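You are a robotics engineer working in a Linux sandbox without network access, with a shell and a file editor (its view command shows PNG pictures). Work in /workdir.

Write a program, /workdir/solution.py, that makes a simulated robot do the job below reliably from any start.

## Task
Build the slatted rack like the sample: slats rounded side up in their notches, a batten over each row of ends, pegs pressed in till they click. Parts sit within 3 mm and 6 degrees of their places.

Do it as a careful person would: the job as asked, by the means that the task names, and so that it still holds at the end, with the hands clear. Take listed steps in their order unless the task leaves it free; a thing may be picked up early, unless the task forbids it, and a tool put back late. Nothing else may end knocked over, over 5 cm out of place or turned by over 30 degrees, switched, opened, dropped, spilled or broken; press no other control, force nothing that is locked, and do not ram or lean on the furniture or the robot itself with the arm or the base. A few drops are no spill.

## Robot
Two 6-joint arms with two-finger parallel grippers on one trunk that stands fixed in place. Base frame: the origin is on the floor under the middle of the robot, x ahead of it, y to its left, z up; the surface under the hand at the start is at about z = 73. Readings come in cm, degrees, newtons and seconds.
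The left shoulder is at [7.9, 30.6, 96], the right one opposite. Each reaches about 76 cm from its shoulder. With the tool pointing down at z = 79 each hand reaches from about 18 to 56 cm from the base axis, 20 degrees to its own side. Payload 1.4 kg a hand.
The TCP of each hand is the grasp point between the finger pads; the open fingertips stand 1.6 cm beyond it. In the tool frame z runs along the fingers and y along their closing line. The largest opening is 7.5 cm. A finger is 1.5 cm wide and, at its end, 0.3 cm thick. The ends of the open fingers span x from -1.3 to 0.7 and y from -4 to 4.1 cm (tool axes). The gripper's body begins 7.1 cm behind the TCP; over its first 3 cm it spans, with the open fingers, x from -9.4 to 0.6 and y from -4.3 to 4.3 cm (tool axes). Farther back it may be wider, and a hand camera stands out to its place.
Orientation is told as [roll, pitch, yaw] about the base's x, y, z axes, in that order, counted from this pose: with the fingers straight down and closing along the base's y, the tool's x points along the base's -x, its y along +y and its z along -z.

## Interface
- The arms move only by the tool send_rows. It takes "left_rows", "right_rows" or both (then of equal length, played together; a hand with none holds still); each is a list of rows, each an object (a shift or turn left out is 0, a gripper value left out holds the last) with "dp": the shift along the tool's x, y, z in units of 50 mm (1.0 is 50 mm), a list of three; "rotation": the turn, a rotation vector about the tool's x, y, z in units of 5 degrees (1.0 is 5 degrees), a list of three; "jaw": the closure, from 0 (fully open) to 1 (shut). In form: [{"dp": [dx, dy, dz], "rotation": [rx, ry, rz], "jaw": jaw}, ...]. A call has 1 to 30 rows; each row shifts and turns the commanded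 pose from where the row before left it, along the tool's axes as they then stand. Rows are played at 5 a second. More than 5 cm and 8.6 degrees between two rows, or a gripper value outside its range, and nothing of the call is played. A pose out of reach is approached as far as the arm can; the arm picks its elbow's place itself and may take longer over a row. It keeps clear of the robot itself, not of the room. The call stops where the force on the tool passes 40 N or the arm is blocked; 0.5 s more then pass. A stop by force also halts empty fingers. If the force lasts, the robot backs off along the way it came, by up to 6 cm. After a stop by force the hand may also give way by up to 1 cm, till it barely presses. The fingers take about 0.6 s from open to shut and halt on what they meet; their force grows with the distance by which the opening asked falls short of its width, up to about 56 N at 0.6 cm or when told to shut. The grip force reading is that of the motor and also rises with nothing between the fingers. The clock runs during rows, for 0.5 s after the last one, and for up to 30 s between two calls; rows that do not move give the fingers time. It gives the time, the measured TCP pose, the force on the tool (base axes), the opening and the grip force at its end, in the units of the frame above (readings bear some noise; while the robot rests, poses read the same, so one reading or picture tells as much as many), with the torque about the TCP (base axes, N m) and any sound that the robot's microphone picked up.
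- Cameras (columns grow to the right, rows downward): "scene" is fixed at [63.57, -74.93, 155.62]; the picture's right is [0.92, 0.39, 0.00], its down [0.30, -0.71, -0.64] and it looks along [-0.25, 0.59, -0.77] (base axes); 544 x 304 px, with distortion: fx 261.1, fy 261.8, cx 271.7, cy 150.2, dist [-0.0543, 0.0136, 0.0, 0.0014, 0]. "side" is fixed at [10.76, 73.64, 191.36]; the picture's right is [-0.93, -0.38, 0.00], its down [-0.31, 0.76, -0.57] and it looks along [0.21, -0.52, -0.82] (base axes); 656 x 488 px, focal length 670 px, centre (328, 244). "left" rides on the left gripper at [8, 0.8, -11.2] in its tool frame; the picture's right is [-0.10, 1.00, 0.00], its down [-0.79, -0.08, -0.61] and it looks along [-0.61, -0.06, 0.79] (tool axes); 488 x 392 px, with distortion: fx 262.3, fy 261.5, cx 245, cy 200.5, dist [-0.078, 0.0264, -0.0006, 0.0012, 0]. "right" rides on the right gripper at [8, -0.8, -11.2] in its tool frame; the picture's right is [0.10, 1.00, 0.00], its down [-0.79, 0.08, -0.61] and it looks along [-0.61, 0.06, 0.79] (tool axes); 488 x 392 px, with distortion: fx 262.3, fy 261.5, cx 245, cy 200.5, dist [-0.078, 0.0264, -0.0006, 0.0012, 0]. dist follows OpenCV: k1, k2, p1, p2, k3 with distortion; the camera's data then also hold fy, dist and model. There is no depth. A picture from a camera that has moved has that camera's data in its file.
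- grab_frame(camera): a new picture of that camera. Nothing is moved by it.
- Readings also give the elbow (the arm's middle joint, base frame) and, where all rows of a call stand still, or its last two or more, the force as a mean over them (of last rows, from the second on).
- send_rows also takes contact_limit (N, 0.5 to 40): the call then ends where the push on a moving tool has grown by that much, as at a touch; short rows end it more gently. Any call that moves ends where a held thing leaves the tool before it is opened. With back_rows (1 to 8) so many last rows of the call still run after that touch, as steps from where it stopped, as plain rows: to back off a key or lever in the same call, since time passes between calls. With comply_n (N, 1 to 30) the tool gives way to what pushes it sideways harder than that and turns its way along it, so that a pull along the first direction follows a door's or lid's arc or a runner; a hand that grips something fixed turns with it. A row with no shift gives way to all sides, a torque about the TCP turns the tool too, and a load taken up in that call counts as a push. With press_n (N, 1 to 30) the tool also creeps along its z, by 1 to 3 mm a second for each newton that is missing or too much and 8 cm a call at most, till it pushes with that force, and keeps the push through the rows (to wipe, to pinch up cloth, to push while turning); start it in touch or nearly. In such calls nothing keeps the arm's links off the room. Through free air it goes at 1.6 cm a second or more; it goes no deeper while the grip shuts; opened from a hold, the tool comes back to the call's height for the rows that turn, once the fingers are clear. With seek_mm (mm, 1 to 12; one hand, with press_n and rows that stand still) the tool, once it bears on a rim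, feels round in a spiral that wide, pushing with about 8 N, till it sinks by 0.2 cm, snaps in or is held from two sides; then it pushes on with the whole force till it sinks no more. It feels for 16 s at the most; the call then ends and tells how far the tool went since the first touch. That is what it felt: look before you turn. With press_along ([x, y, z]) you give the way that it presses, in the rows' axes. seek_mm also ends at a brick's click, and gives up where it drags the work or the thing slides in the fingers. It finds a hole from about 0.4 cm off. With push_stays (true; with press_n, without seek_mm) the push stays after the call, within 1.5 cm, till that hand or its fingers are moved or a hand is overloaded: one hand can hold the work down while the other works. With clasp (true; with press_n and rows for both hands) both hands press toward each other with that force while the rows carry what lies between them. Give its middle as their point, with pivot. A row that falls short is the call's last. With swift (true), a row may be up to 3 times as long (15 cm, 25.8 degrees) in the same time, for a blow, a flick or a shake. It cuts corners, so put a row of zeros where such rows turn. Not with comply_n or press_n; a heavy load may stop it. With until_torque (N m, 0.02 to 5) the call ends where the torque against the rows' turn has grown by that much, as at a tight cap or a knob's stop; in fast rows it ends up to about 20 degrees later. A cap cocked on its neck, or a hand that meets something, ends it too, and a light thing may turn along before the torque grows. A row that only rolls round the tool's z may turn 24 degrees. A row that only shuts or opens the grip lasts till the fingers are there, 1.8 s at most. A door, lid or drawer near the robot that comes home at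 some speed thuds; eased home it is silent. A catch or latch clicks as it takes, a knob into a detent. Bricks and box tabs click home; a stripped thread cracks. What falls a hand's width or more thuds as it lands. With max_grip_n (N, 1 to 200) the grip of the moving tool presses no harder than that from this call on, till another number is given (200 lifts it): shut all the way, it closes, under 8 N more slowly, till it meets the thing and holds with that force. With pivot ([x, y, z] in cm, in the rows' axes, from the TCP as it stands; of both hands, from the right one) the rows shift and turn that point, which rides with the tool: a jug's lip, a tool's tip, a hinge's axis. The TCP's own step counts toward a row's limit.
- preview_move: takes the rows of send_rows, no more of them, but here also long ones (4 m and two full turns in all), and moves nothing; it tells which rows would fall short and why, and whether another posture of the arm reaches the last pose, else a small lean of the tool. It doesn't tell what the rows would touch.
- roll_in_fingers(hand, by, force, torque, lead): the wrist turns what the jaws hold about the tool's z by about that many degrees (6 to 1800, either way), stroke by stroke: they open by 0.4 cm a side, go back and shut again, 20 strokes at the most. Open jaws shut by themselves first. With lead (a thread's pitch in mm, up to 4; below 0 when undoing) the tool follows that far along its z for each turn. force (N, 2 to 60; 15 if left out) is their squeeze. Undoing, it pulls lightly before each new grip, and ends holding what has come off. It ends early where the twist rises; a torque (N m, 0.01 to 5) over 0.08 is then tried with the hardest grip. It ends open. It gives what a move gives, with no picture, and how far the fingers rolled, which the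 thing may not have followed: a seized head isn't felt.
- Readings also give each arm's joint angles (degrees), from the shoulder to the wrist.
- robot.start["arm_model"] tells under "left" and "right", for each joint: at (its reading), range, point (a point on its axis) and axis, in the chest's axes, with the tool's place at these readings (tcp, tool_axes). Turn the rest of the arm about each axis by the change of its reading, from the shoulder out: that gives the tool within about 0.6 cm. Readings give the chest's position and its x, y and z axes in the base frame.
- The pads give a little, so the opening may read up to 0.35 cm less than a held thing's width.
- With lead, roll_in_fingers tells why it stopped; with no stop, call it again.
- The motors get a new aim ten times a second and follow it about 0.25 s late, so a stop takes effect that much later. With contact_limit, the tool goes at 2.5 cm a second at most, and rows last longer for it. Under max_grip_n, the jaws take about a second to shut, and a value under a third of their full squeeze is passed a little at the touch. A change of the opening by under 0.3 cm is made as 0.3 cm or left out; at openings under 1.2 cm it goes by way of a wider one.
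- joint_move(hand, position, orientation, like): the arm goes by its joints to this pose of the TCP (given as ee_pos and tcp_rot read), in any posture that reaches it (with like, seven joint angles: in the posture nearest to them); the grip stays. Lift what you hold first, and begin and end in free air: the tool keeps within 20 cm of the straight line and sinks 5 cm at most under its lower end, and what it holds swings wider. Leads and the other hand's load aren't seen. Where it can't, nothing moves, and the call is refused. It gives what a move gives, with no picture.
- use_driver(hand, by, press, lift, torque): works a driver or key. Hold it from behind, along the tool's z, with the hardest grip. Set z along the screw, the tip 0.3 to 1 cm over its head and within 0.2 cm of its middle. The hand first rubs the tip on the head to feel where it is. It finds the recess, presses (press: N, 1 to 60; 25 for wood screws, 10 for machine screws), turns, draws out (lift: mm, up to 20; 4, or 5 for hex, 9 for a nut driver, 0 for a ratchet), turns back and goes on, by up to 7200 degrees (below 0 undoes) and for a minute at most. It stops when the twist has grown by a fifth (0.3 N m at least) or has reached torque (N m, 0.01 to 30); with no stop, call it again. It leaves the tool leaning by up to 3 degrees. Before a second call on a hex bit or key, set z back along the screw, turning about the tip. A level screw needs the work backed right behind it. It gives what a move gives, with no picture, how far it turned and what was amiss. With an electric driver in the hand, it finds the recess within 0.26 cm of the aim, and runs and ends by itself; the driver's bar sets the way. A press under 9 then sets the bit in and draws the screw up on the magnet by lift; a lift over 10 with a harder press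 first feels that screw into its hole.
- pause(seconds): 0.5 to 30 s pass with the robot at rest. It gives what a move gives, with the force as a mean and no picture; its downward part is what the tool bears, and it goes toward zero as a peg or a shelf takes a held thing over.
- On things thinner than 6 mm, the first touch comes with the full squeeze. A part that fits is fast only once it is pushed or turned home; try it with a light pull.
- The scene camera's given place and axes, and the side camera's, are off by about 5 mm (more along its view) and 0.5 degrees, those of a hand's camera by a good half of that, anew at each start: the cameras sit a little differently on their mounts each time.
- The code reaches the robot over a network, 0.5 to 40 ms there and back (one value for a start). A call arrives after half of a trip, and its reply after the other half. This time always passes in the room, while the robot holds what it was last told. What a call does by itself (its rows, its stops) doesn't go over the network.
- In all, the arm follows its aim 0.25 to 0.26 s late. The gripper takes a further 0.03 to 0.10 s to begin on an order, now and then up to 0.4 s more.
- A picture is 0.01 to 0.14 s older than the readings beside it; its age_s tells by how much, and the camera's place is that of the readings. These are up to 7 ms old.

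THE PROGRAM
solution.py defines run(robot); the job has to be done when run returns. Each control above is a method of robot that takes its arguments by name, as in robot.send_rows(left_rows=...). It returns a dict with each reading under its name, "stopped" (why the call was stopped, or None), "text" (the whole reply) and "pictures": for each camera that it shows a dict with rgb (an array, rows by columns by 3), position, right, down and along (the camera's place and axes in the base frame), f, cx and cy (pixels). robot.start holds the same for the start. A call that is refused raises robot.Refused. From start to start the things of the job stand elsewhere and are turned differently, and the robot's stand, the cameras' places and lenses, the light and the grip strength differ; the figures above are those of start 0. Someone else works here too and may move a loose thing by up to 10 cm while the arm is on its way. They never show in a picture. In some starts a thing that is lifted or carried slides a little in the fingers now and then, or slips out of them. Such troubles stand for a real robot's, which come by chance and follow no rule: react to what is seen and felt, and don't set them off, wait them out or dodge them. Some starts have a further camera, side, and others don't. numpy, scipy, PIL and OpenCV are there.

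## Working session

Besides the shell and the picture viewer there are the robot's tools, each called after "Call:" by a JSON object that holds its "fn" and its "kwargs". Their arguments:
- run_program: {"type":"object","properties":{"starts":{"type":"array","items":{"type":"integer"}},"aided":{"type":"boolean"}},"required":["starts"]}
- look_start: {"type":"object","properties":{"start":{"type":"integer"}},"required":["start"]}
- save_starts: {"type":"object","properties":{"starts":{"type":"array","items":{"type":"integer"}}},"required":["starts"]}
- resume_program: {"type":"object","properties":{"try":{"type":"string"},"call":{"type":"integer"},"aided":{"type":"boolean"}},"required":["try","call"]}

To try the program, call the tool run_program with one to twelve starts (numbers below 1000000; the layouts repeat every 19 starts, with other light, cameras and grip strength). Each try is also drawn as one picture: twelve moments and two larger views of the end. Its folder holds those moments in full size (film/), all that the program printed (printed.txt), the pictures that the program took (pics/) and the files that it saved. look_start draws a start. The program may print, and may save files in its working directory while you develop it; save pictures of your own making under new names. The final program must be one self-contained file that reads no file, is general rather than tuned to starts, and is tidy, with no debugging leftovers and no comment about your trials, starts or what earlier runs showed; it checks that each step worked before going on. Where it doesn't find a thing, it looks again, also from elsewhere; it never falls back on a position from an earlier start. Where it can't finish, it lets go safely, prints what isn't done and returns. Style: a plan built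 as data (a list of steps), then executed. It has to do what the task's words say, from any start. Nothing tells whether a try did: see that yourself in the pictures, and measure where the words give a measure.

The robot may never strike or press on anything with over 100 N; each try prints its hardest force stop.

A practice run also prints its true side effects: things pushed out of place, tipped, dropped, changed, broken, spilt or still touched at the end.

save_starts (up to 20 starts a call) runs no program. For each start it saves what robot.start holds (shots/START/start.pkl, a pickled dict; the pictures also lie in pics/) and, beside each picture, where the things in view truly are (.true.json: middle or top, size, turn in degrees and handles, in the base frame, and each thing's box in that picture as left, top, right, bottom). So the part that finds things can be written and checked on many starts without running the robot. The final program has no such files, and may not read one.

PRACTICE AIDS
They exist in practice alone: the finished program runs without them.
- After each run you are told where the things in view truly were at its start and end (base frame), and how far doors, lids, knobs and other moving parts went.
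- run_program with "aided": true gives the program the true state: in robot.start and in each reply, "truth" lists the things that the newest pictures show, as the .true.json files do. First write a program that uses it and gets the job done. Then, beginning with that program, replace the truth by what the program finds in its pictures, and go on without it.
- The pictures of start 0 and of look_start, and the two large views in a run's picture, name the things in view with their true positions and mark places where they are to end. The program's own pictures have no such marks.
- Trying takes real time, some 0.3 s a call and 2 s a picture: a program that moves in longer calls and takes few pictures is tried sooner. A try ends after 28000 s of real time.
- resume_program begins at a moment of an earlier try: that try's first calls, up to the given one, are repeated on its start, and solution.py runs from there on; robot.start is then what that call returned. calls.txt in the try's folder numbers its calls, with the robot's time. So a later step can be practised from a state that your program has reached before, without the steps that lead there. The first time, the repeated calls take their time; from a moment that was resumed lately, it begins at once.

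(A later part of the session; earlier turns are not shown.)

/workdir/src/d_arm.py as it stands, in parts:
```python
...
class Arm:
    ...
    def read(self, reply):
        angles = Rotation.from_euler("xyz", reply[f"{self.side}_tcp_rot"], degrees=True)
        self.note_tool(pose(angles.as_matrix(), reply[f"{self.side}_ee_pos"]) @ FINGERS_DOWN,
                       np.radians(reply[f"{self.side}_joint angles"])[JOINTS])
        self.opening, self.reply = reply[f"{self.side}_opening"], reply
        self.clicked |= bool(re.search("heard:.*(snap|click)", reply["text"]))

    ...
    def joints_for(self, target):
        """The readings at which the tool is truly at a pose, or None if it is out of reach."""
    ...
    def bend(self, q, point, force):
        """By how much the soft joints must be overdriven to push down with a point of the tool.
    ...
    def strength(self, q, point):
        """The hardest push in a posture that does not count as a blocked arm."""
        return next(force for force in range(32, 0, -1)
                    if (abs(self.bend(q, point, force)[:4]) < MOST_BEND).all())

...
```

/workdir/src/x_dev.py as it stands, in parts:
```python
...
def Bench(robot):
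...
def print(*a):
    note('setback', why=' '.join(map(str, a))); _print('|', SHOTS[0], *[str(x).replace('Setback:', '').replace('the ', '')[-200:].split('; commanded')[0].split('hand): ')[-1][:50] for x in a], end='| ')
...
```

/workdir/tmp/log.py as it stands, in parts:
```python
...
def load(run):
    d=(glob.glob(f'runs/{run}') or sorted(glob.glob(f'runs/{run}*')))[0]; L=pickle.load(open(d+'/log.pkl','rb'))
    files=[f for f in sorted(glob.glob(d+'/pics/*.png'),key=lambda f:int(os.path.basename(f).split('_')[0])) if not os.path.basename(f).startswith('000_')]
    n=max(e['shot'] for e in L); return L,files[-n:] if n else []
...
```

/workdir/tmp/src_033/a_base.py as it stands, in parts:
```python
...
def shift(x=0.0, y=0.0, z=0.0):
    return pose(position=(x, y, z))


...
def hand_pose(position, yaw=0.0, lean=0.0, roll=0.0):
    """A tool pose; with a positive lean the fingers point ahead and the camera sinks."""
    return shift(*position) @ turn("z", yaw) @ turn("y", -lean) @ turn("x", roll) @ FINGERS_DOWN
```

```bash
cd /workdir && sed -n 330,620p src/f_steps.py; cat src/g_plan.py src/x_dev.py
```

```text
# ---------------------------------------------------------------- the battens

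BATTEN_HOLES = box((-HOLE_Y, HOLE_Y), [0], [0])
FINGERTIP = Shape(finger_solids(0, FINGER[:2]), (1, 1, 1), gap=0.1)
VANTAGES = [((-7, 0, 16), -15, 3), ((-9, 3, 16), -20, 8), ((-12, 8, 15), -25, 15), ((-16, 10, 13), -25, 25)]
PUSH_Y = 11.6                    # between the two outermost slats


def batten_holes(bench, place):
    """Where the right and the left hole of a batten are, in the frame's axes."""
    holes = apply(bench.built[place], BATTEN_HOLES)
    return holes[holes[:, 1].argsort()]


def move_holes(bench, place, holes):
    """Notes that a batten has been moved so that its holes are about here."""
    along = holes[1] - holes[0]
    bench.built[place] = shift(*holes.mean(0)) @ turn("z", np.degrees(np.arctan2(along[1], along[0])))


def survey_batten(bench, arm, place, slip, far_off=False):
    """Notes how a batten lies, from where the camera has the whole frame in view."""
    bench.level_frame()
    room, vantages = Room(bench), [bench.frame.pose @ sided(arm, *where) for where in VANTAGES]
    costs = [rank + strain(arm, room, tool, 0) for rank, tool in enumerate(vantages)]
    travel(bench, arm, vantages[np.argmin(costs)])
    sight = arm.look()
    if far_off:
        bench.frame.pose = best_of([seek_frame(bench, sight, 1), bench.frame]).pose
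    for doubt, reach in ((slip, 20 if slip > 0.3 else 7), (0.1, 3)):
        see_frame(bench, sight, place)
        if not see_built(bench, [sight], place, (doubt, doubt, 0.02, 0.1, 0.05, 3 * doubt), reach):
            raise Setback(f"the {place.name} is not where it was")
    note("batten", miss=batten_holes(bench, place) - apply(place.pose, BATTEN_HOLES))


def touching_pose(point, way, yaw, lean):
    """The tool's pose when its shut fingertips, going this way, meet a point of a batten's side."""
    tool = hand_pose((0, 0, 0), yaw, lean)
    tips = apply(tool, FINGERTIP.corners[FINGERTIP.corners[:, 2] > 1])
    tip = tips[tips @ way > (tips @ way).max() - 0.2].mean(0)
    points = apply(tool, FINGERTIP.points) - tip
    overhang = (points[points[:, 2] < BATTEN_TOP / 2] @ way).max()
    return shift(*point - tip - overhang * way) @ tool


def next_push(bench, place):
    """The point, direction and length of the push that a batten needs most, in the frame's axes."""
    holes = batten_holes(bench, place) + (0, 0, BATTEN_TOP / 2)
    lack = apply(place.pose, BATTEN_HOLES) - holes
    along = (holes[1] - holes[0]) / (2 * HOLE_Y)
    end = abs(lack[:, 0]).argmax()
    if abs(lack[end, 0]) < min(0.5, abs(lack[0, 1])):
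        way = along * np.sign(lack[0, 1])
        return holes.mean(0) - BATTEN_HALF * way, way, abs(lack[0, 1])
    way = np.array([along[1], -along[0], 0]) * np.sign(lack[end, 0])
    side = holes[end] - way * WIDTH["batten"] / 2
    point = side + along * (np.sign(side[1]) * PUSH_Y - side[1]) / along[1]
    length = min(abs(lack[end, 0]), abs(lack[1 - end, 0]) + 2.5)
    return point, np.array([np.sign(way[0]), 0, 0]), length * (HOLE_Y + PUSH_Y) / (2 * HOLE_Y)


def shove(bench, place, point, way, length):
    """Pushes on a batten's side with shut fingers; gives the arm and how far it got."""
    def stroke(yaw, lean):
        touch = touching_pose(point, way, yaw, lean)
        return [bench.frame.pose @ shift(*way * distance) @ touch for distance in (-0.7, length)]

    room = Room(bench, [place])
    best = cheapest((sum(strain(arm, room, tool, 0) for tool in stroke(yaw, lean)) + (abs(yaw) + lean) / 20,
                     arm, yaw, lean)
                    for arm in bench.arms for yaw in range(-30, 31, 15) for lean in (8, 20, 30, 40, 50))
    if not best:
        raise Setback(f"the {place.name} is out of reach")
    _, arm, yaw, lean = best
    note("push", side=arm.side, cost=best[0], yaw=yaw, lean=lean, point=point, way=way, length=length)
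    travel(bench, arm, above(stroke(yaw, lean)[0], 2.5), 0)
    see_frame(bench, arm.look())
    start, end = stroke(yaw, lean)
    arm.settle(start, TIPS[:1], 0.15)
    shares = np.linspace(0, 1 - 0.05 / (length + 0.7), 2 + int(length / 3))[1:]
    arm.move([blend(start, end, share) for share in shares], touching=length > 1)
    lack = apply(end - arm.tool, TIPS[0]) @ bench.frame.pose[:3, :3] @ way
    back = blend(end, start, (0.7 + max(lack, 0)) / (length + 0.7))
    arm.move([back, above(back, 2.5)], 0.3)
    return arm, length - lack


def push_batten(bench, place):
    point, way, length = next_push(bench, place)
    arm, length = shove(bench, place, point, way, length)
    holes = batten_holes(bench, place)
    levered = (holes[:, 1] * point[1] > 0) * 2 * HOLE_Y / (HOLE_Y + PUSH_Y)
    shares = np.ones(2) if abs(way[1]) > 0.5 else levered
    move_holes(bench, place, holes + shares[:, None] * length * way)
    survey_batten(bench, arm, place, 0.5)


def is_over_holes(bench, place, tolerance=0.6):
    if place not in bench.built:
        return False
    return abs(batten_holes(bench, place) - apply(place.pose, BATTEN_HOLES)).max() < tolerance


def lay_batten(bench, place):
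    """Lays a batten across the frame as near to its place as the hand reaches, and pushes it home."""
    if place not in bench.built:
        shorts = np.arange(0, 13, 1.5) if place.pose[0, 3] > 0 else [0]
        arm, seat = fetch(bench, "batten", [(short / 2, shift(-short, 0, 0.1) @ place.pose @ turn("z", flip))
                                            for short in shorts for flip in (0, 180)])
        travel(bench, arm, holding_at(bench, arm, above(seat, 2.5)))
        steer(bench, arm, above(seat, 0.4), BATTEN_HOLES, (0.2, 0.2, 0.4))
        arm.move([holding_at(bench, arm, above(seat, -0.2))], touching=True)
        let_go(arm)
        bench.built[place] = above(seat, -0.1)
        survey_batten(bench, arm, place, 0.3)
    for pushes in range(24):
        if is_over_holes(bench, place, 0.3 if pushes < 14 else 0.45):
            return
        push_batten(bench, place)
    raise Setback(f"the {place.name} does not come over its holes")


# ---------------------------------------------------------------- the pegs

PEG_POINT = np.array([(PEG_TIP, 0, 0)])
DECK = FRAME_TOP + BATTEN_TOP


FEELING = [(0, 0), (0, 0)] + [(0.25 * np.cos(angle), 0.25 * np.sin(angle)) for angle in np.arange(5) * 2.5]
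ENTERED, HOME = BATTEN_TOP + 0.5, PEG_TIP - PEG_HEAD            # depths of a peg's tip
FORCES, GIVE = (2, 4, 6, 9, 12, 15, 18, 21, 24, 27, 30, 33), 0.033     # N; cm per N


def bear_down(arm, point, enough):
    """Pushes straight down harder and harder till it is enough, and eases off again."""
    most = arm.strength(arm.q, point)
    for force in np.minimum(FORCES, most):
        arm.push(point, force)
        if enough(force) or force == most:
            break
    for share in (0.5, 0):
        arm.push(point, share * force)


def tip_depth(bench, arm):
    """How far below the top of the battens the tip of a held peg is."""
    tip = apply(inverse(bench.frame.pose) @ arm.tool @ arm.load.pose, PEG_POINT)[0]
    note("tip", at=np.r_[abs(tip[:2]) - (HOLE_X, HOLE_Y), tip[2] - DECK], F=arm.reply[arm.side + "_ft_force"])
    return DECK - tip[2]


def set_peg(bench, place):
    """Leads a peg's tip into the batten's hole, feels for the frame's hole and pushes it in."""
    batten, = place.rests_on
    survey_batten(bench, bench.arms[0], batten, 0.4)
    arm, seat = fetch(bench, "peg", [(0, above(place.pose, 0.25) @ turn("x", angle)) for angle in range(0, 360, 15)])
    note("seat", strength=arm.strength(arm.joints_for(holding_at(bench, arm, seat)), apply(arm.load.pose, PEG_POINT[0])), yaw=heading(holding_at(bench, arm, seat) @ FINGERS_DOWN), q=np.degrees(arm.joints_for(holding_at(bench, arm, seat))))
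    socket, end = place.pose[:2, 3], int(place.pose[1, 3] > 0)
    ahead = (seat @ inverse(arm.load.pose))[:2, 2]

    def peg(spot, depth):
        return pose(seat[:3, :3], (*spot, DECK + PEG_TIP - depth))

    def bring(spot, *depths):
        arm.move([holding_at(bench, arm, peg(spot, depths[0]))], touching=True)
        arm.settle(holding_at(bench, arm, peg(spot, depths[0])), apply(arm.load.pose, PEG_POINT), (0.15, 0.15, 0.3))
        arm.move([holding_at(bench, arm, peg(spot, depths[1]))], touching=True)

    def finds_hole(hole):
        for error in np.outer((0, 0.35, -0.35), ahead / norm(ahead)):
            bring(hole + error, -0.6, 0.95)
            if tip_depth(bench, arm) > 0.45:
                return finds_socket(socket + 0.8 * error)
            arm.move([above(arm.tool, 0.9)], touching=True)

    def finds_socket(middle):
        holes = batten_holes(bench, batten)
        holes[end, :2] = socket
        move_holes(bench, batten, holes)
        for number, offset in enumerate(FEELING):
            def enough(force):
                depth = tip_depth(bench, arm) - GIVE * force
                return arm.clicked or depth > HOME - 0.2 or (force > 12 + 2 * number and depth < ENTERED - 0.15)

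            bring(middle + offset, 0.7, 1.4)
            bear_down(arm, apply(arm.load.pose, PEG_POINT[0]), enough)
            if tip_depth(bench, arm) > ENTERED:
                return True

    arm.clicked = False
    for _ in range(3):
        hole = batten_holes(bench, batten)[end, :2]
        travel(bench, arm, holding_at(bench, arm, peg(hole, -2.5)))
        steer(bench, arm, peg(hole, -0.6), PEG_POINT, (0.15, 0.15, 0.25))
        if finds_hole(hole):
            break
        arm.move([above(arm.tool, 1), above(arm.tool, 2.5)], touching=True)
        survey_batten(bench, arm, batten, 0.5)
    else:
        raise Setback("the peg does not go into its hole")
    note("home", clicked=arm.clicked, error=apply(inverse(arm.load.pose) @ inverse(arm.tool) @ bench.frame.pose, (*socket, DECK - HOME))[0:3] - PEG_POINT[0], tool=(inverse(arm.tool) @ bench.frame.pose)[:3, :3] @ (np.r_[socket, DECK - HOME] - apply(inverse(bench.frame.pose) @ arm.tool @ arm.load.pose, PEG_POINT)[0]))
    if arm.clicked:
        bench.clicked.add(place)
    bench.built[place] = peg(socket, HOME if arm.clicked else tip_depth(bench, arm))
    let_go(arm)
    see_peg(bench, arm, place)


def see_peg(bench, arm, place):
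    """Looks at a peg in its hole; gives how far its head stands off the batten."""
    sight = arm.look()
    see_frame(bench, sight)
    see_built(bench, [sight], place, (0.2, 0.1, 0.1, 1, 1, 1), 7)
    note("peg", miss=bench.built[place][:3, 3] - place.pose[:3, 3])
    return bench.built[place][2, 3] - place.pose[2, 3]


def press_peg(bench, place):
    """Presses on a peg's head with shut fingers, harder and harder till it clicks."""
    room = Room(bench, [place])

    def pressing(yaw, lean):
        head = apply(bench.built[place], (-PEG_HEAD, 0, 0))
        return bench.frame.pose @ hand_pose(head, yaw, lean) @ shift(-0.45, 0, -1.6)

    best = cheapest((strain(arm, room, above(pressing(yaw, lean), -0.8), 0) + abs(lean - 10) / 5 + abs(yaw) / 60, arm, yaw, lean)
                    for arm in bench.arms for yaw in range(-45, 46, 15) for lean in (10, 16, 22, 28, 35, 42))
    if not best:
        raise Setback(f"the {place.name} is out of reach")
    _, arm, yaw, lean = best
    note("press", strength=arm.strength(arm.joints_for(pressing(yaw, lean)), (0.45, 0, 1.6)), side=arm.side, cost=best[0], yaw=yaw, lean=lean)
    arm.tried.append(pressing(yaw, lean))
    travel(bench, arm, above(pressing(yaw, lean), 2.5), 0)
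    see_peg(bench, arm, place)
    arm.settle(above(pressing(yaw, lean), 0.4), TIPS[:1], (0.15, 0.15, 0.3))
    arm.move([above(pressing(yaw, lean), -0.3)], touching=True)
    arm.clicked = False

    def enough(force):
        note("pushed", force=force, at=apply(inverse(bench.frame.pose) @ arm.tool, (0.45, 0, 1.6)) - place.pose[:3, 3], F=arm.reply[arm.side + "_ft_force"], c=arm.clicked)
        return arm.clicked

    bear_down(arm, (0.45, 0, 1.6), enough)
    arm.move([above(arm.tool, 1), above(pressing(yaw, lean), 2.5)], 0.3, touching=True)
    if not arm.clicked and see_peg(bench, arm, place) > 0.25:
        raise Setback(f"the {place.name} did not click")
    bench.clicked.add(place)
    bench.built[place] = place.pose


# ---------------------------------------------------------------- the frame

FIRM_REACH, LEEWAY = 56.0, 4.0       # of a hand that presses hard; of the frame on the table


def excess_reach(bench):
    """How far the pegs that have yet to click stand beyond where a hand presses hard."""
    heads = [apply(bench.frame.pose, p.pose[:3, 3]) for p in PEG_PLACES if p not in bench.clicked]
    return max((min(norm((head - arm.chain.points[0])[:2]) for arm in bench.arms) for head in heads),
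               default=0) - FIRM_REACH


def slide_rack(bench, place, distance):
    """Slides the pinned rack away from the robot, or toward it, by the middle of a batten."""
    way = np.array([np.sign(distance), 0, 0])
    point = bench.built[place][:3, 3] + (0, 0, BATTEN_TOP / 2) - way * WIDTH["batten"] / 2
    arm, length = shove(bench, place, point, way, abs(distance))
    bench.frame.pose = bench.frame.pose @ shift(*way * length)
    bench.drawn -= way[0] * length
    survey_batten(bench, arm, place, 0.3, far_off=True)


def draw_rack_near(bench, place):
    slide_rack(bench, place, -excess_reach(bench) - 3)


def push_rack_back(bench, place):
    slide_rack(bench, place, bench.drawn - 1)


# ---------------------------------------------------------------- the plan

def is_stuck(bench, arm):
    """Whether a held peg may be in one of the frame's holes."""
    tip = abs(apply(inverse(bench.frame.pose) @ arm.tool @ arm.load.pose, PEG_POINT)[0])
    return norm(tip[:2] - (HOLE_X, HOLE_Y)) < 1.5 and tip[2] < FRAME_TOP - 0.2


def lay_aside(bench, arm):
    """Puts what an arm holds on the nearest free spot of the table, or else back where it lay."""
    room = Room(bench)
    tools = (laying(bench, arm.load, spot) for spot in free_spots(bench, room, arm.load.kind, arm.tool[:3, 3]))
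    easy = (tool for tool in tools if strain(arm, room, tool, arm.opening + SPARE) < 5)
    put_down(bench, arm, next(easy, arm.origin))


def clear_hands(bench):
    """Lays down whatever is held and parks both arms."""
    for arm in bench.arms:
        if arm.load and (arm.opening < 0.5 or (arm.load.kind == "peg" and is_stuck(bench, arm))):
            arm.load = None
            arm.grip(arm.opening + SPARE)
        if arm.aim is None or arm.tool[2, 3] < bench.table + 9:
            arm.back_off(bench.table + 12)
        if arm.load:
            lay_aside(bench, arm)
    for arm in bench.arms:
        if bench.site is None:
            arm.go_by_joints(arm.parking)
        else:
            travel(bench, arm, arm.parking)


def is_in(bench, place):
    return place in bench.built


def is_laid(bench, place):
    """Whether a batten is over its holes, or pinned by a peg at each of them."""
    pegs = [peg for peg in PEG_PLACES if place in peg.rests_on]
    return is_over_holes(bench, place) or all(peg in bench.clicked for peg in pegs)


def has_clicked(bench, place):
    return place in bench.clicked


def is_near(bench, _):
    return excess_reach(bench) < 0


def is_back(bench, _):
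    return bench.drawn < LEEWAY


# Each step is an action, the place that it works on, and the test of whether it is done.
PLAN = ([(seat_slat, place, is_in) for place in SLAT_PLACES]
        + [(lay_batten, place, is_laid) for place in BATTEN_PLACES]
        + [(set_peg, place, is_in) for place in PEG_PLACES]
        + [(draw_rack_near, BATTEN_PLACES[1], is_near)]
        + [(press_peg, place, has_clicked) for place in PEG_PLACES]
        + [(push_rack_back, BATTEN_PLACES[1], is_back)])
PATIENCE = 6                         # rounds that may pass without getting further


def steps_left(bench):
    if bench.frame is None:
        return [step[:2] for step in PLAN]
    return [(action, place) for action, place, is_done in PLAN if not is_done(bench, place)]


def work_round(bench):
    """Takes stock and does the steps that are left; tells whether there were none."""
    clear_hands(bench)
    take_stock(bench)
    for count in range(2 * len(PLAN)):
        if not steps_left(bench):
            return count == 0
        action, place = steps_left(bench)[0]
        action(bench, place)
        bench.level_frame()
        for arm in bench.arms:
            arm.tried = []


def run(robot):
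    """Works through the plan till a fresh look finds every step done."""
    bench, fewest, idle_rounds = Bench(robot), len(PLAN), 0
    while idle_rounds < PATIENCE:
        try:
            if work_round(bench):
                break
        except (Setback, robot.Refused) as setback:
            print("Setback:", setback)
        left = len(steps_left(bench))
        fewest, idle_rounds = min(fewest, left), 0 if left < fewest else idle_rounds + 1
    for _ in range(3):
        try:
            clear_hands(bench)
            break
        except (Setback, robot.Refused) as setback:
            print("Setback:", setback)
    undone = [f"{action.__name__} ({place.name})" for action, place in steps_left(bench)]
    print("Not done: " + ", ".join(undone) if undone else "The rack is built.")
import pickle, time, traceback
LOG, SHOTS = [], [0]
def note(tag, **kw):
    LOG.append(dict(tag=tag, shot=SHOTS[0], **kw))
def dump():
    pickle.dump(LOG, open('log.pkl', 'wb'))
_look, _fit, _send, _reach = Arm.look, fit, Arm.send, Arm.reach
def look(self):
    s = _look(self); SHOTS[0] += 1; s.number = SHOTS[0]
    note('look', real=time.time(), side=self.side, q=s.q, drive=s.drive, opening=s.opening, truth=self.reply.get('truth'))
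    return s
def fit(views, thing, others, doubt, reach, riders=()):
    v = views[0]; seen = _fit(views, thing, others, doubt, reach, riders)
    note('fit', number=v.number, side=v.arm.side, view=v.pose, mount=v.arm.errors.mount(), opening=v.opening, kind=thing.kind, guess=thing.pose, pose=seen.pose,
         score=seen.score, certainty=seen.certainty, others=[(o.kind, o.pose) for o in others], doubt=doubt, reach=reach, riders=[(o.kind, o.pose) for o in riders])
    return seen
def send(self, rows, **options):
    try: _send(self, rows, **options)
    finally:
        r = self.reply; text = [l for l in r['text'].split('\n') if not l.startswith(('left_', 'right_', 'chest', 'clock', 'stops so far'))]
        note('send', side=self.side, rows=len(rows), clock=r['clock'], q=self.q, aim=self.aim, tool=self.tool, opening=self.opening, force=r[self.side + '_ft_force'], text=text, truth=r.get('truth'))
def reach(self, goals, pace, opening=None, touching=False):
    q0 = self.q; _reach(self, goals, pace, opening, touching)
    note('reach', side=self.side, q0=q0, goal=goals[-1], q=self.q, drive=self.drive, lead=self.lead.copy(), pace=pace, touching=touching, miss=self.tool[:3, 3] - self.errors.tool(goals[-1])[:3, 3])
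Arm.look, Arm.send, Arm.reach = look, send, reach
CALLS, STATE = [0], None
class Counting:
    def __init__(self, robot): self.robot, self.start, self.Refused = robot, robot.start, robot.Refused
    def __getattr__(self, name):
        def call(**kw):
            CALLS[0] += 1; return getattr(self.robot, name)(**kw)
        return call
def state_of(b):
    return dict(call=CALLS[0], arms=[(a.errors.values, a.lead.copy(), a.drive) for a in b.arms], frame=b.frame.pose, built={p.name: w for p, w in b.built.items()}, loose=[(t.kind, t.pose) for t in b.loose], table=b.table, outline=b.outline, clicked=[p.name for p in b.clicked], site=b.site, drawn=b.drawn)
_Bench, _stock, _run, _print = Bench, take_stock, run, print
def Bench(robot):
    b = _Bench(robot)
    if STATE:
        named = {p.name: p for p in PLACES}
        for a, (values, lead, drive) in zip(b.arms, STATE['arms']): a.errors.values, a.lead, a.drive = values, lead, drive
        b.frame, b.built = Thing('frame', STATE['frame']), {named[n]: w for n, w in STATE['built'].items()}
        b.clicked = {named[n] for n in STATE.get('clicked', [])}
        b.loose, b.table, b.outline = [Thing(*t) for t in STATE['loose']], STATE['table'], STATE['outline']
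        b.site, b.drawn = STATE.get('site', STATE['frame']), STATE.get('drawn', 0)
    return b
def take_stock(bench):
    _stock(bench)
    note('stock', table=bench.table, clutter=bench.clutter, things=[(t.kind, t.pose, t.score) for t in bench.things()], errors=[a.errors.values for a in bench.arms])
    _print(f'[stock {SHOTS[0]}: {len(bench.loose)}+{len(bench.built)}]', end=' ')
def logged(step):
    def call(bench, *what):
        note('place', name=step.__name__ + ' ' + what[0].name, state=state_of(bench)); step(bench, *what); pass
    call.__name__ = step.__name__; return call
PLAN = [(logged(step), *what) for step, *what in PLAN]
def print(*a):
    note('setback', why=' '.join(map(str, a))); _print('|', SHOTS[0], *[str(x).replace('Setback:', '').replace('the ', '')[-200:].split('; commanded')[0].split('hand): ')[-1][:50] for x in a], end='| ')
def run(robot):
    note('start', start=robot.start); CALLS[0] = STATE['call'] if STATE else 0
    try: _run(Counting(robot))
    except Exception: _print(traceback.format_exc()[-900:])
    finally: dump()
```

```bash
cd /workdir && cat tmp/dry.py; cat tmp/mk.py; cat tmp/ed.py; cat tmp/log.py
```

```text
"""python tmp/dry.py [starts]: runs the plan without the robot, on true places"""
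exec(open('/workdir/tmp/log.py').read().split("if __name__")[0])
from multiprocessing import Pool
import traceback
class R:
    class Refused(Exception): pass
    def __init__(s,st): s.start=st
    def grab_frame(s,camera): return s.start
OUT=[]
def note(tag,**k):
    if tag in('fetch','relay','push','press','seat'): OUT.append((tag,k))
def reach(self,goals,pace,opening=None,touching=False):
    assert all(g is not None for g in goals); self.q=goals[-1]; self.aim=self.q; self.drive=0
    if opening is not None: self.opening=opening
Arm.reach=reach
Arm.look=lambda s:None
def _grip(s,o): s.opening=o if o else s.width
Arm.grip=_grip
_pick=pick
def pick(b,arm,t,g): arm.width=g.width-.1; _pick(b,arm,t,g)
def _gbj(s,T): s.q=s.aim=s.chain.solve(T,s.q)[0]
Arm.go_by_joints=_gbj
Arm.back_off=lambda s,h:_gbj(s,s.parking)
see_loose=rest_peg=see_frame=lambda *a,**k:None
see_load=see_built=lambda *a,**k:True
seek_frame=lambda b,*a:b.frame
def watch(b,arm): return inverse(b.frame.pose)@arm.tool@arm.load.pose
def bear_down(arm,point,enough): arm.clicked=arm.strength(arm.q,point)>24
_depth=tip_depth
def tip_depth(b,arm): return max(_depth(b,arm),1.7)
def see_peg(*a): return 1
def one(s):
    OUT.clear(); t0=time.time()
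    st=pickle.load(open(f'shots/{s}/start.pkl','rb')); b=Bench(R(st)); tr={}
    for f in glob.glob(f'shots/{s}/pics/*.true.json'):
        for t in json.load(open(f))['things']: tr[(t['name'],tuple(t['centre']))]=t
    things=true_things(tr.values())
    b.frame=[t for t in things if t.kind=='frame'][0]; b.site=b.frame.pose
    rng=np.random.default_rng(s+SEED)
    b.loose=[b.lying(t.kind,*t.centre[:2],heading(t.pose) if t.kind!='peg' else rng.uniform(0,360)) for t in things if t.kind!='frame']
    for t in b.loose: t.score=1
    b.outline=ConvexHull(np.vstack([apply(t.pose,t.shape.corners) for t in b.things()])[:,:2]).equations
    if 1<=s<=12 and s!=2:
        c=([e for e in load(f'027_start{s}')[0] if e['tag']=='stock'][0]['clutter']==0).astype(np.uint8)
        b.clutter=(cv2.distanceTransform(1-c,cv2.DIST_L2,3)-cv2.distanceTransform(c,cv2.DIST_L2,3))*.5
    for a in b.arms:
        a.go_by_joints(a.parking)
        for L in sum(LOOKOUTS,[]): assert np.degrees(a.joints_for(sided(a,*L))[3])<76,(L,np.degrees(a.joints_for(sided(a,*L))))
    txt=f'{s} ({len(b.loose)}):'; fails=0
    while steps_left(b) and fails<3:
        action,place=steps_left(b)[0]; n=len(OUT)
        try: action(b,place); b.arms[0].tried=[]; b.arms[1].tried=[]
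        except Setback as e:
            txt+=f' !!{place.name}: {e}!!'; fails+=1; clear_hands(b)
        for tag,k in OUT[n:]:
            if tag=='fetch': txt+=f" {k['side'][0]}{k['lean']}/{k['cost']:.0f}"
            if tag=='relay': txt+=f" [{k['side'][0]}{k['lean']},{k['skew']}/{k['cost']:.0f}]"
            if tag=='push': txt+=f" ({k['length']:.0f})" if k['cost']<15 else f" ({k['length']:.0f}/{k['cost']:.0f})"
            if tag=='press': txt+=f" P{k['lean']}:{k['strength']}"
            if tag=='seat': txt+=f":{k['strength']}"
    return txt+f' {time.time()-t0:.0f}s'
SEED=int(os.environ.get('SEED',0))
if __name__=='__main__':
    for t in Pool(2).imap(one,[int(a) for a in sys.argv[1:]] or range(19)): print(t,flush=True)
"""python tmp/mk.py [RUN 'step name' [nth]] [extra.py]: builds the dev solution.py"""
import sys,glob,pickle
args=[a for a in sys.argv[1:] if not a.endswith('.py')]
s=''.join(open(f).read() for f in sorted(glob.glob('/workdir/src/[a-x]_*.py')))
if args:
    d=(glob.glob(f'/workdir/runs/{args[0]}') or sorted(glob.glob(f'/workdir/runs/{args[0]}*')))[0]; L=pickle.load(open(d+'/log.pkl','rb'))
    st=[e for e in L if e['tag']=='place' and e['name'].startswith(args[1])][int(args[2]) if len(args)>2 else 0]['state']
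    s+=f"STATE = pickle.loads({pickle.dumps(st)!r})\n"; print('resume',d.split('/')[-1],'call',st['call'])
s+=''.join(open(a).read() for a in sys.argv[1:] if a.endswith('.py'))
compile(s,'solution.py','exec'); open('/workdir/solution.py','w').write(s)
def edit(p,*pairs):
    p='/workdir/src/'+p+'.py'; s=open(p).read()
    for a,b in pairs:
        assert s.count(a)>=1,(p,a[:60]); s=s.replace(a,b)
    open(p,'w').write(s)
def between(p,a,b,new):
    p='/workdir/src/'+p+'.py'; s=open(p).read(); i=s.index(a); j=s.index(b,i) if b else len(s); open(p,'w').write(s[:i]+new+s[j:])
"""python tmp/log.py RUN list FROM TO [tags] | show N N N ... [k=2 crop=..]"""
exec(open('/workdir/tmp/lib.py').read())
def note(*a,**k): pass
def load(run):
    d=(glob.glob(f'runs/{run}') or sorted(glob.glob(f'runs/{run}*')))[0]; L=pickle.load(open(d+'/log.pkl','rb'))
    files=[f for f in sorted(glob.glob(d+'/pics/*.png'),key=lambda f:int(os.path.basename(f).split('_')[0])) if not os.path.basename(f).startswith('000_')]
    n=max(e['shot'] for e in L); return L,files[-n:] if n else []
def picture(f):
    j=json.load(open(f[:-4]+'.json')); j['rgb']=cv2.imread(f)[:,:,::-1].copy(); return j
def view_of(e,files):
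    v=View(picture(files[e['number']-1]),e['view']); Mi=inverse(e['mount'])
    if e['kind']!='fingertips': v.hidden=v.cover([apply(Mi,s) for s in finger_solids(e['opening'],FINGER)+[PALM]])
    return v
def d6(a,b): return untwist(inverse(a)@b)*[1,1,1,57.3,57.3,57.3]
def line(e):
    t=e['tag']
    if t=='fit': return f"fit {e['kind']} {e['score']:.2f} d{d6(e['guess'],e['pose'])} at {e['pose'][:3,3]}"
    if t=='send': return f"send {e['side']} {e['rows']} t{e['clock']} {e['tool'][:3,3]} o{e['opening']} F{e['force']} {e['text'] or ''}"
    if t=='reach': return f"reach {e['side']} miss{e['miss']} want{np.degrees(e['goal']-e['q0'])} lack{np.degrees(e['goal']-e['q'])} {'touch' if e['touching'] else ''}"
    if t in('look','start','stock'): return t
    return t+' '+' '.join(f"{k}={np.round(v,2).tolist() if isinstance(v,(np.ndarray,float)) else v}" for k,v in e.items() if k not in('tag','shot','grip','truth','state'))
def shown(run,n,k=1,crop=None,refit=False):
    L,files=load(run)
    es=[e for e in L if e['tag']=='fit' and e['number']==n]; last={e['kind']:e for e in es}
    if not es: im=cv2.resize(picture(files[n-1])['rgb'],None,fx=k,fy=k)
    else:
        v=view_of(es[0],files); things=[Thing(e['kind'],e['pose']) for e in last.values()]
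        if refit:
            things=[fit([v],Thing(e['kind'],e['guess']),[Thing(*o) for o in e['others']],e['doubt'],e['reach'],[Thing(*o) for o in e['riders']]) for e in last.values()]
            print(run,n,[(t.kind,round(e['score'],2),round(float(t.score),2)) for t,e in zip(things,last.values())])
        others=[Thing(k,p) for k,p in es[-1]['others'] if not any(k==t.kind and norm(p[:3,3]-t.centre)<1.5 for t in things)]
        im=draw(v,things,others,k,crop,True).copy()
    cv2.putText(im,f'{run} {n}',(5,20),0,.6,(255,255,255),2); return im
if __name__=='__main__':
    L,files=load(sys.argv[1])
    if sys.argv[2]=='list':
        for e in L:
            if int(sys.argv[3])<=e['shot']<=int(sys.argv[4]) and (e['tag'] in sys.argv[5:] or (len(sys.argv)<6 and e['tag']!='look')): print(e['shot'],line(e))
    else:
        opt=dict(k=1,crop=None,cols=3); ims=[]
        for a in sys.argv[3:]:
            if '=' in a: opt[a.split('=')[0]]=eval(a.split('=')[1])
        for a in sys.argv[3:]:
            if '=' in a: continue
            es=[e for e in L if e['tag']=='fit' and e['number']==int(a)]; last={}
            for e in es: last[e['kind']]=e
            if not es:
                im=cv2.resize(picture(files[int(a)-1])['rgb'],None,fx=opt['k'],fy=opt['k'],interpolation=cv2.INTER_CUBIC); c=opt['crop']; k=opt['k']
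                ims.append(im[c[1]*k:c[3]*k,c[0]*k:c[2]*k] if c else im); continue
            v=view_of(es[0],files); things=[Thing(e['kind'],e['pose']) for e in last.values()]
            things+=[Thing(k,e['pose']@inverse(e['guess'])@p) for e in last.values() for k,p in e.get('riders',[]) if not any(k==t.kind and norm(p[:3,3]-t.centre)<1.5 for t in things)]
            others=[Thing(k,p) for k,p in es[-1]['others'] if not any(k==t.kind and norm(p[:3,3]-t.centre)<1.5 for t in things)]
            im=draw(v,things,others,opt['k'],opt['crop'],True).copy(); cv2.putText(im,a,(5,20),0,.6,(255,255,255),2); ims.append(im)
        mosaic(ims,min(opt['cols'],len(ims)))
```

```bash
cd /workdir && cat > tmp/str.py <<'EOF'
exec(open('/workdir/tmp/log.py').read().split("if __name__")[0])
class R:
    class Refused(Exception): pass
    def __init__(s,st): s.start=st
    def grab_frame(s,camera): return s.start
st=pickle.load(open('shots/0/start.pkl','rb')); b=Bench(R(st)); a=b.arms[0]
print(a.chain.points[0])
for d in (36,42,48,52,56,60):
  for lean in (0,10,22,35):
    T=hand_pose((a.chain.points[0][0]+d,a.chain.points[0][1],79),0,lean)@shift(-.45,0,-1.6)
    q=a.joints_for(T)
    if q is None: print(d,lean,None); continue
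    print(d,lean,np.degrees(q).round(0),a.strength(q,(.45,0,1.6)),np.degrees(a.bend(q,(.45,0,1.6),25)).round(1))
EOF
python tmp/str.py; grep -l -i "blocked" runs/*/printed.txt | head -30
```

```text
[  6.   -29.99  91.9 ]
36 0 [ 0. 38. 93. 48. 90. -0.] 31 [ 0.   6.3  3.5 -4.6  0.  -0. ]
36 10 [  0.  29. 107.  33.  90.  -0.] 32 [ 0.   6.2  3.8  0.1  0.  -0. ]
36 22 [  0.  20. 122.  14.  90.  -0.] 32 [-0.   5.9  3.8  4.6  0.  -0. ]
36 35 [  0.  14. 138.  -7.  90.  -0.] 30 [-0.   5.3  2.8  5.9  0.  -0. ]
42 0 [ 0. 51. 69. 59. 90. -0.] 27 [ 0.   7.4  3.8 -4.6  0.  -0. ]
42 10 [ 0. 41. 87. 41. 90. -0.] 27 [ 0.   7.2  4.2  0.2  0.  -0. ]
42 22 [  0.  31. 105.  21.  90.  -0.] 28 [-0.   7.   4.2  4.6  0.  -0. ]
42 35 [  0.  24. 122.  -2.  90.  -0.] 30 [-0.   6.4  3.2  6.   0.  -0. ]
48 0 None
48 10 [ 0. 55. 61. 53. 90. -0.] 24 [ 0.   8.3  4.5  0.3  0.  -0. ]
48 22 [ 0. 42. 85. 29. 90. -0.] 24 [-0.   8.   4.5  4.6  0.  -0. ]
48 35 [  0.  34. 105.   4.  90.  -0.] 26 [-0.   7.5  3.7  6.   0.  -0. ]
52 0 None
52 10 [ 0. 71. 29. 68. 90. -0.] 22 [ 0.   9.   4.6  0.4  0.  -0. ]
52 22 [ 0. 51. 69. 36. 90. -0.] 22 [-0.   8.8  4.8  4.6  0.  -0. ]
52 35 [ 0. 41. 92. 10. 90. -0.] 24 [-0.   8.2  4.   6.1  0.  -0. ]
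56 0 None
56 10 None
56 22 [ 0. 64. 45. 48. 90. -0.] 21 [-0.   9.5  5.   4.6  0.  -0. ]
56 35 [ 0. 49. 77. 17. 90. -0.] 22 [-0.   8.9  4.4  6.2  0.  -0. ]
60 0 None
60 10 None
60 22 None
60 35 [ 0. 59. 58. 26. 90. -0.] 20 [-0.   9.6  4.9  6.2  0.  -0. ]
runs/022_start0/printed.txt
runs/023_start0/printed.txt
runs/024_start0/printed.txt
runs/026_start0/printed.txt
runs/027_start1/printed.txt
runs/027_start5/printed.txt
runs/029_start1/printed.txt
runs/030_start1/printed.txt
runs/031_start1/printed.txt
runs/032_start1/printed.txt
runs/033_start1/printed.txt
```

```bash
cd /workdir && cat > tmp/blk.py <<'EOF'
import pickle,glob,numpy as np
np.set_printoptions(precision=1,suppress=True,linewidth=200)
mx=[]
for f in sorted(glob.glob('runs/*/log.pkl')):
    try: L=pickle.load(open(f,'rb'))
    except Exception as e: continue
    last=None
    for e in L:
        if e['tag']=='send':
            txt=' '.join(e.get('text') or [])
            if e.get('aim') is not None:
                d=np.degrees(e['aim']-e['q']); 
                if abs(d[:4]).max()>5.5: mx.append((f.split('/')[1],e['shot'],d,e['force'],'snap' in txt))
                last=d
            if 'block' in txt or 'stopped' in txt: print(f.split('/')[1],e['shot'],'last',last,e['force'],txt[:200])
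print()
for m in mx: print(*m)
EOF
python tmp/blk.py | cut -c1-260 | head -150
```

```text
Traceback (most recent call last):
  File "/workdir/tmp/blk.py", line 9, in <module>
    if e['tag']=='send':
       ~^^^^^^^
TypeError: tuple indices must be integers or slices, not str
```

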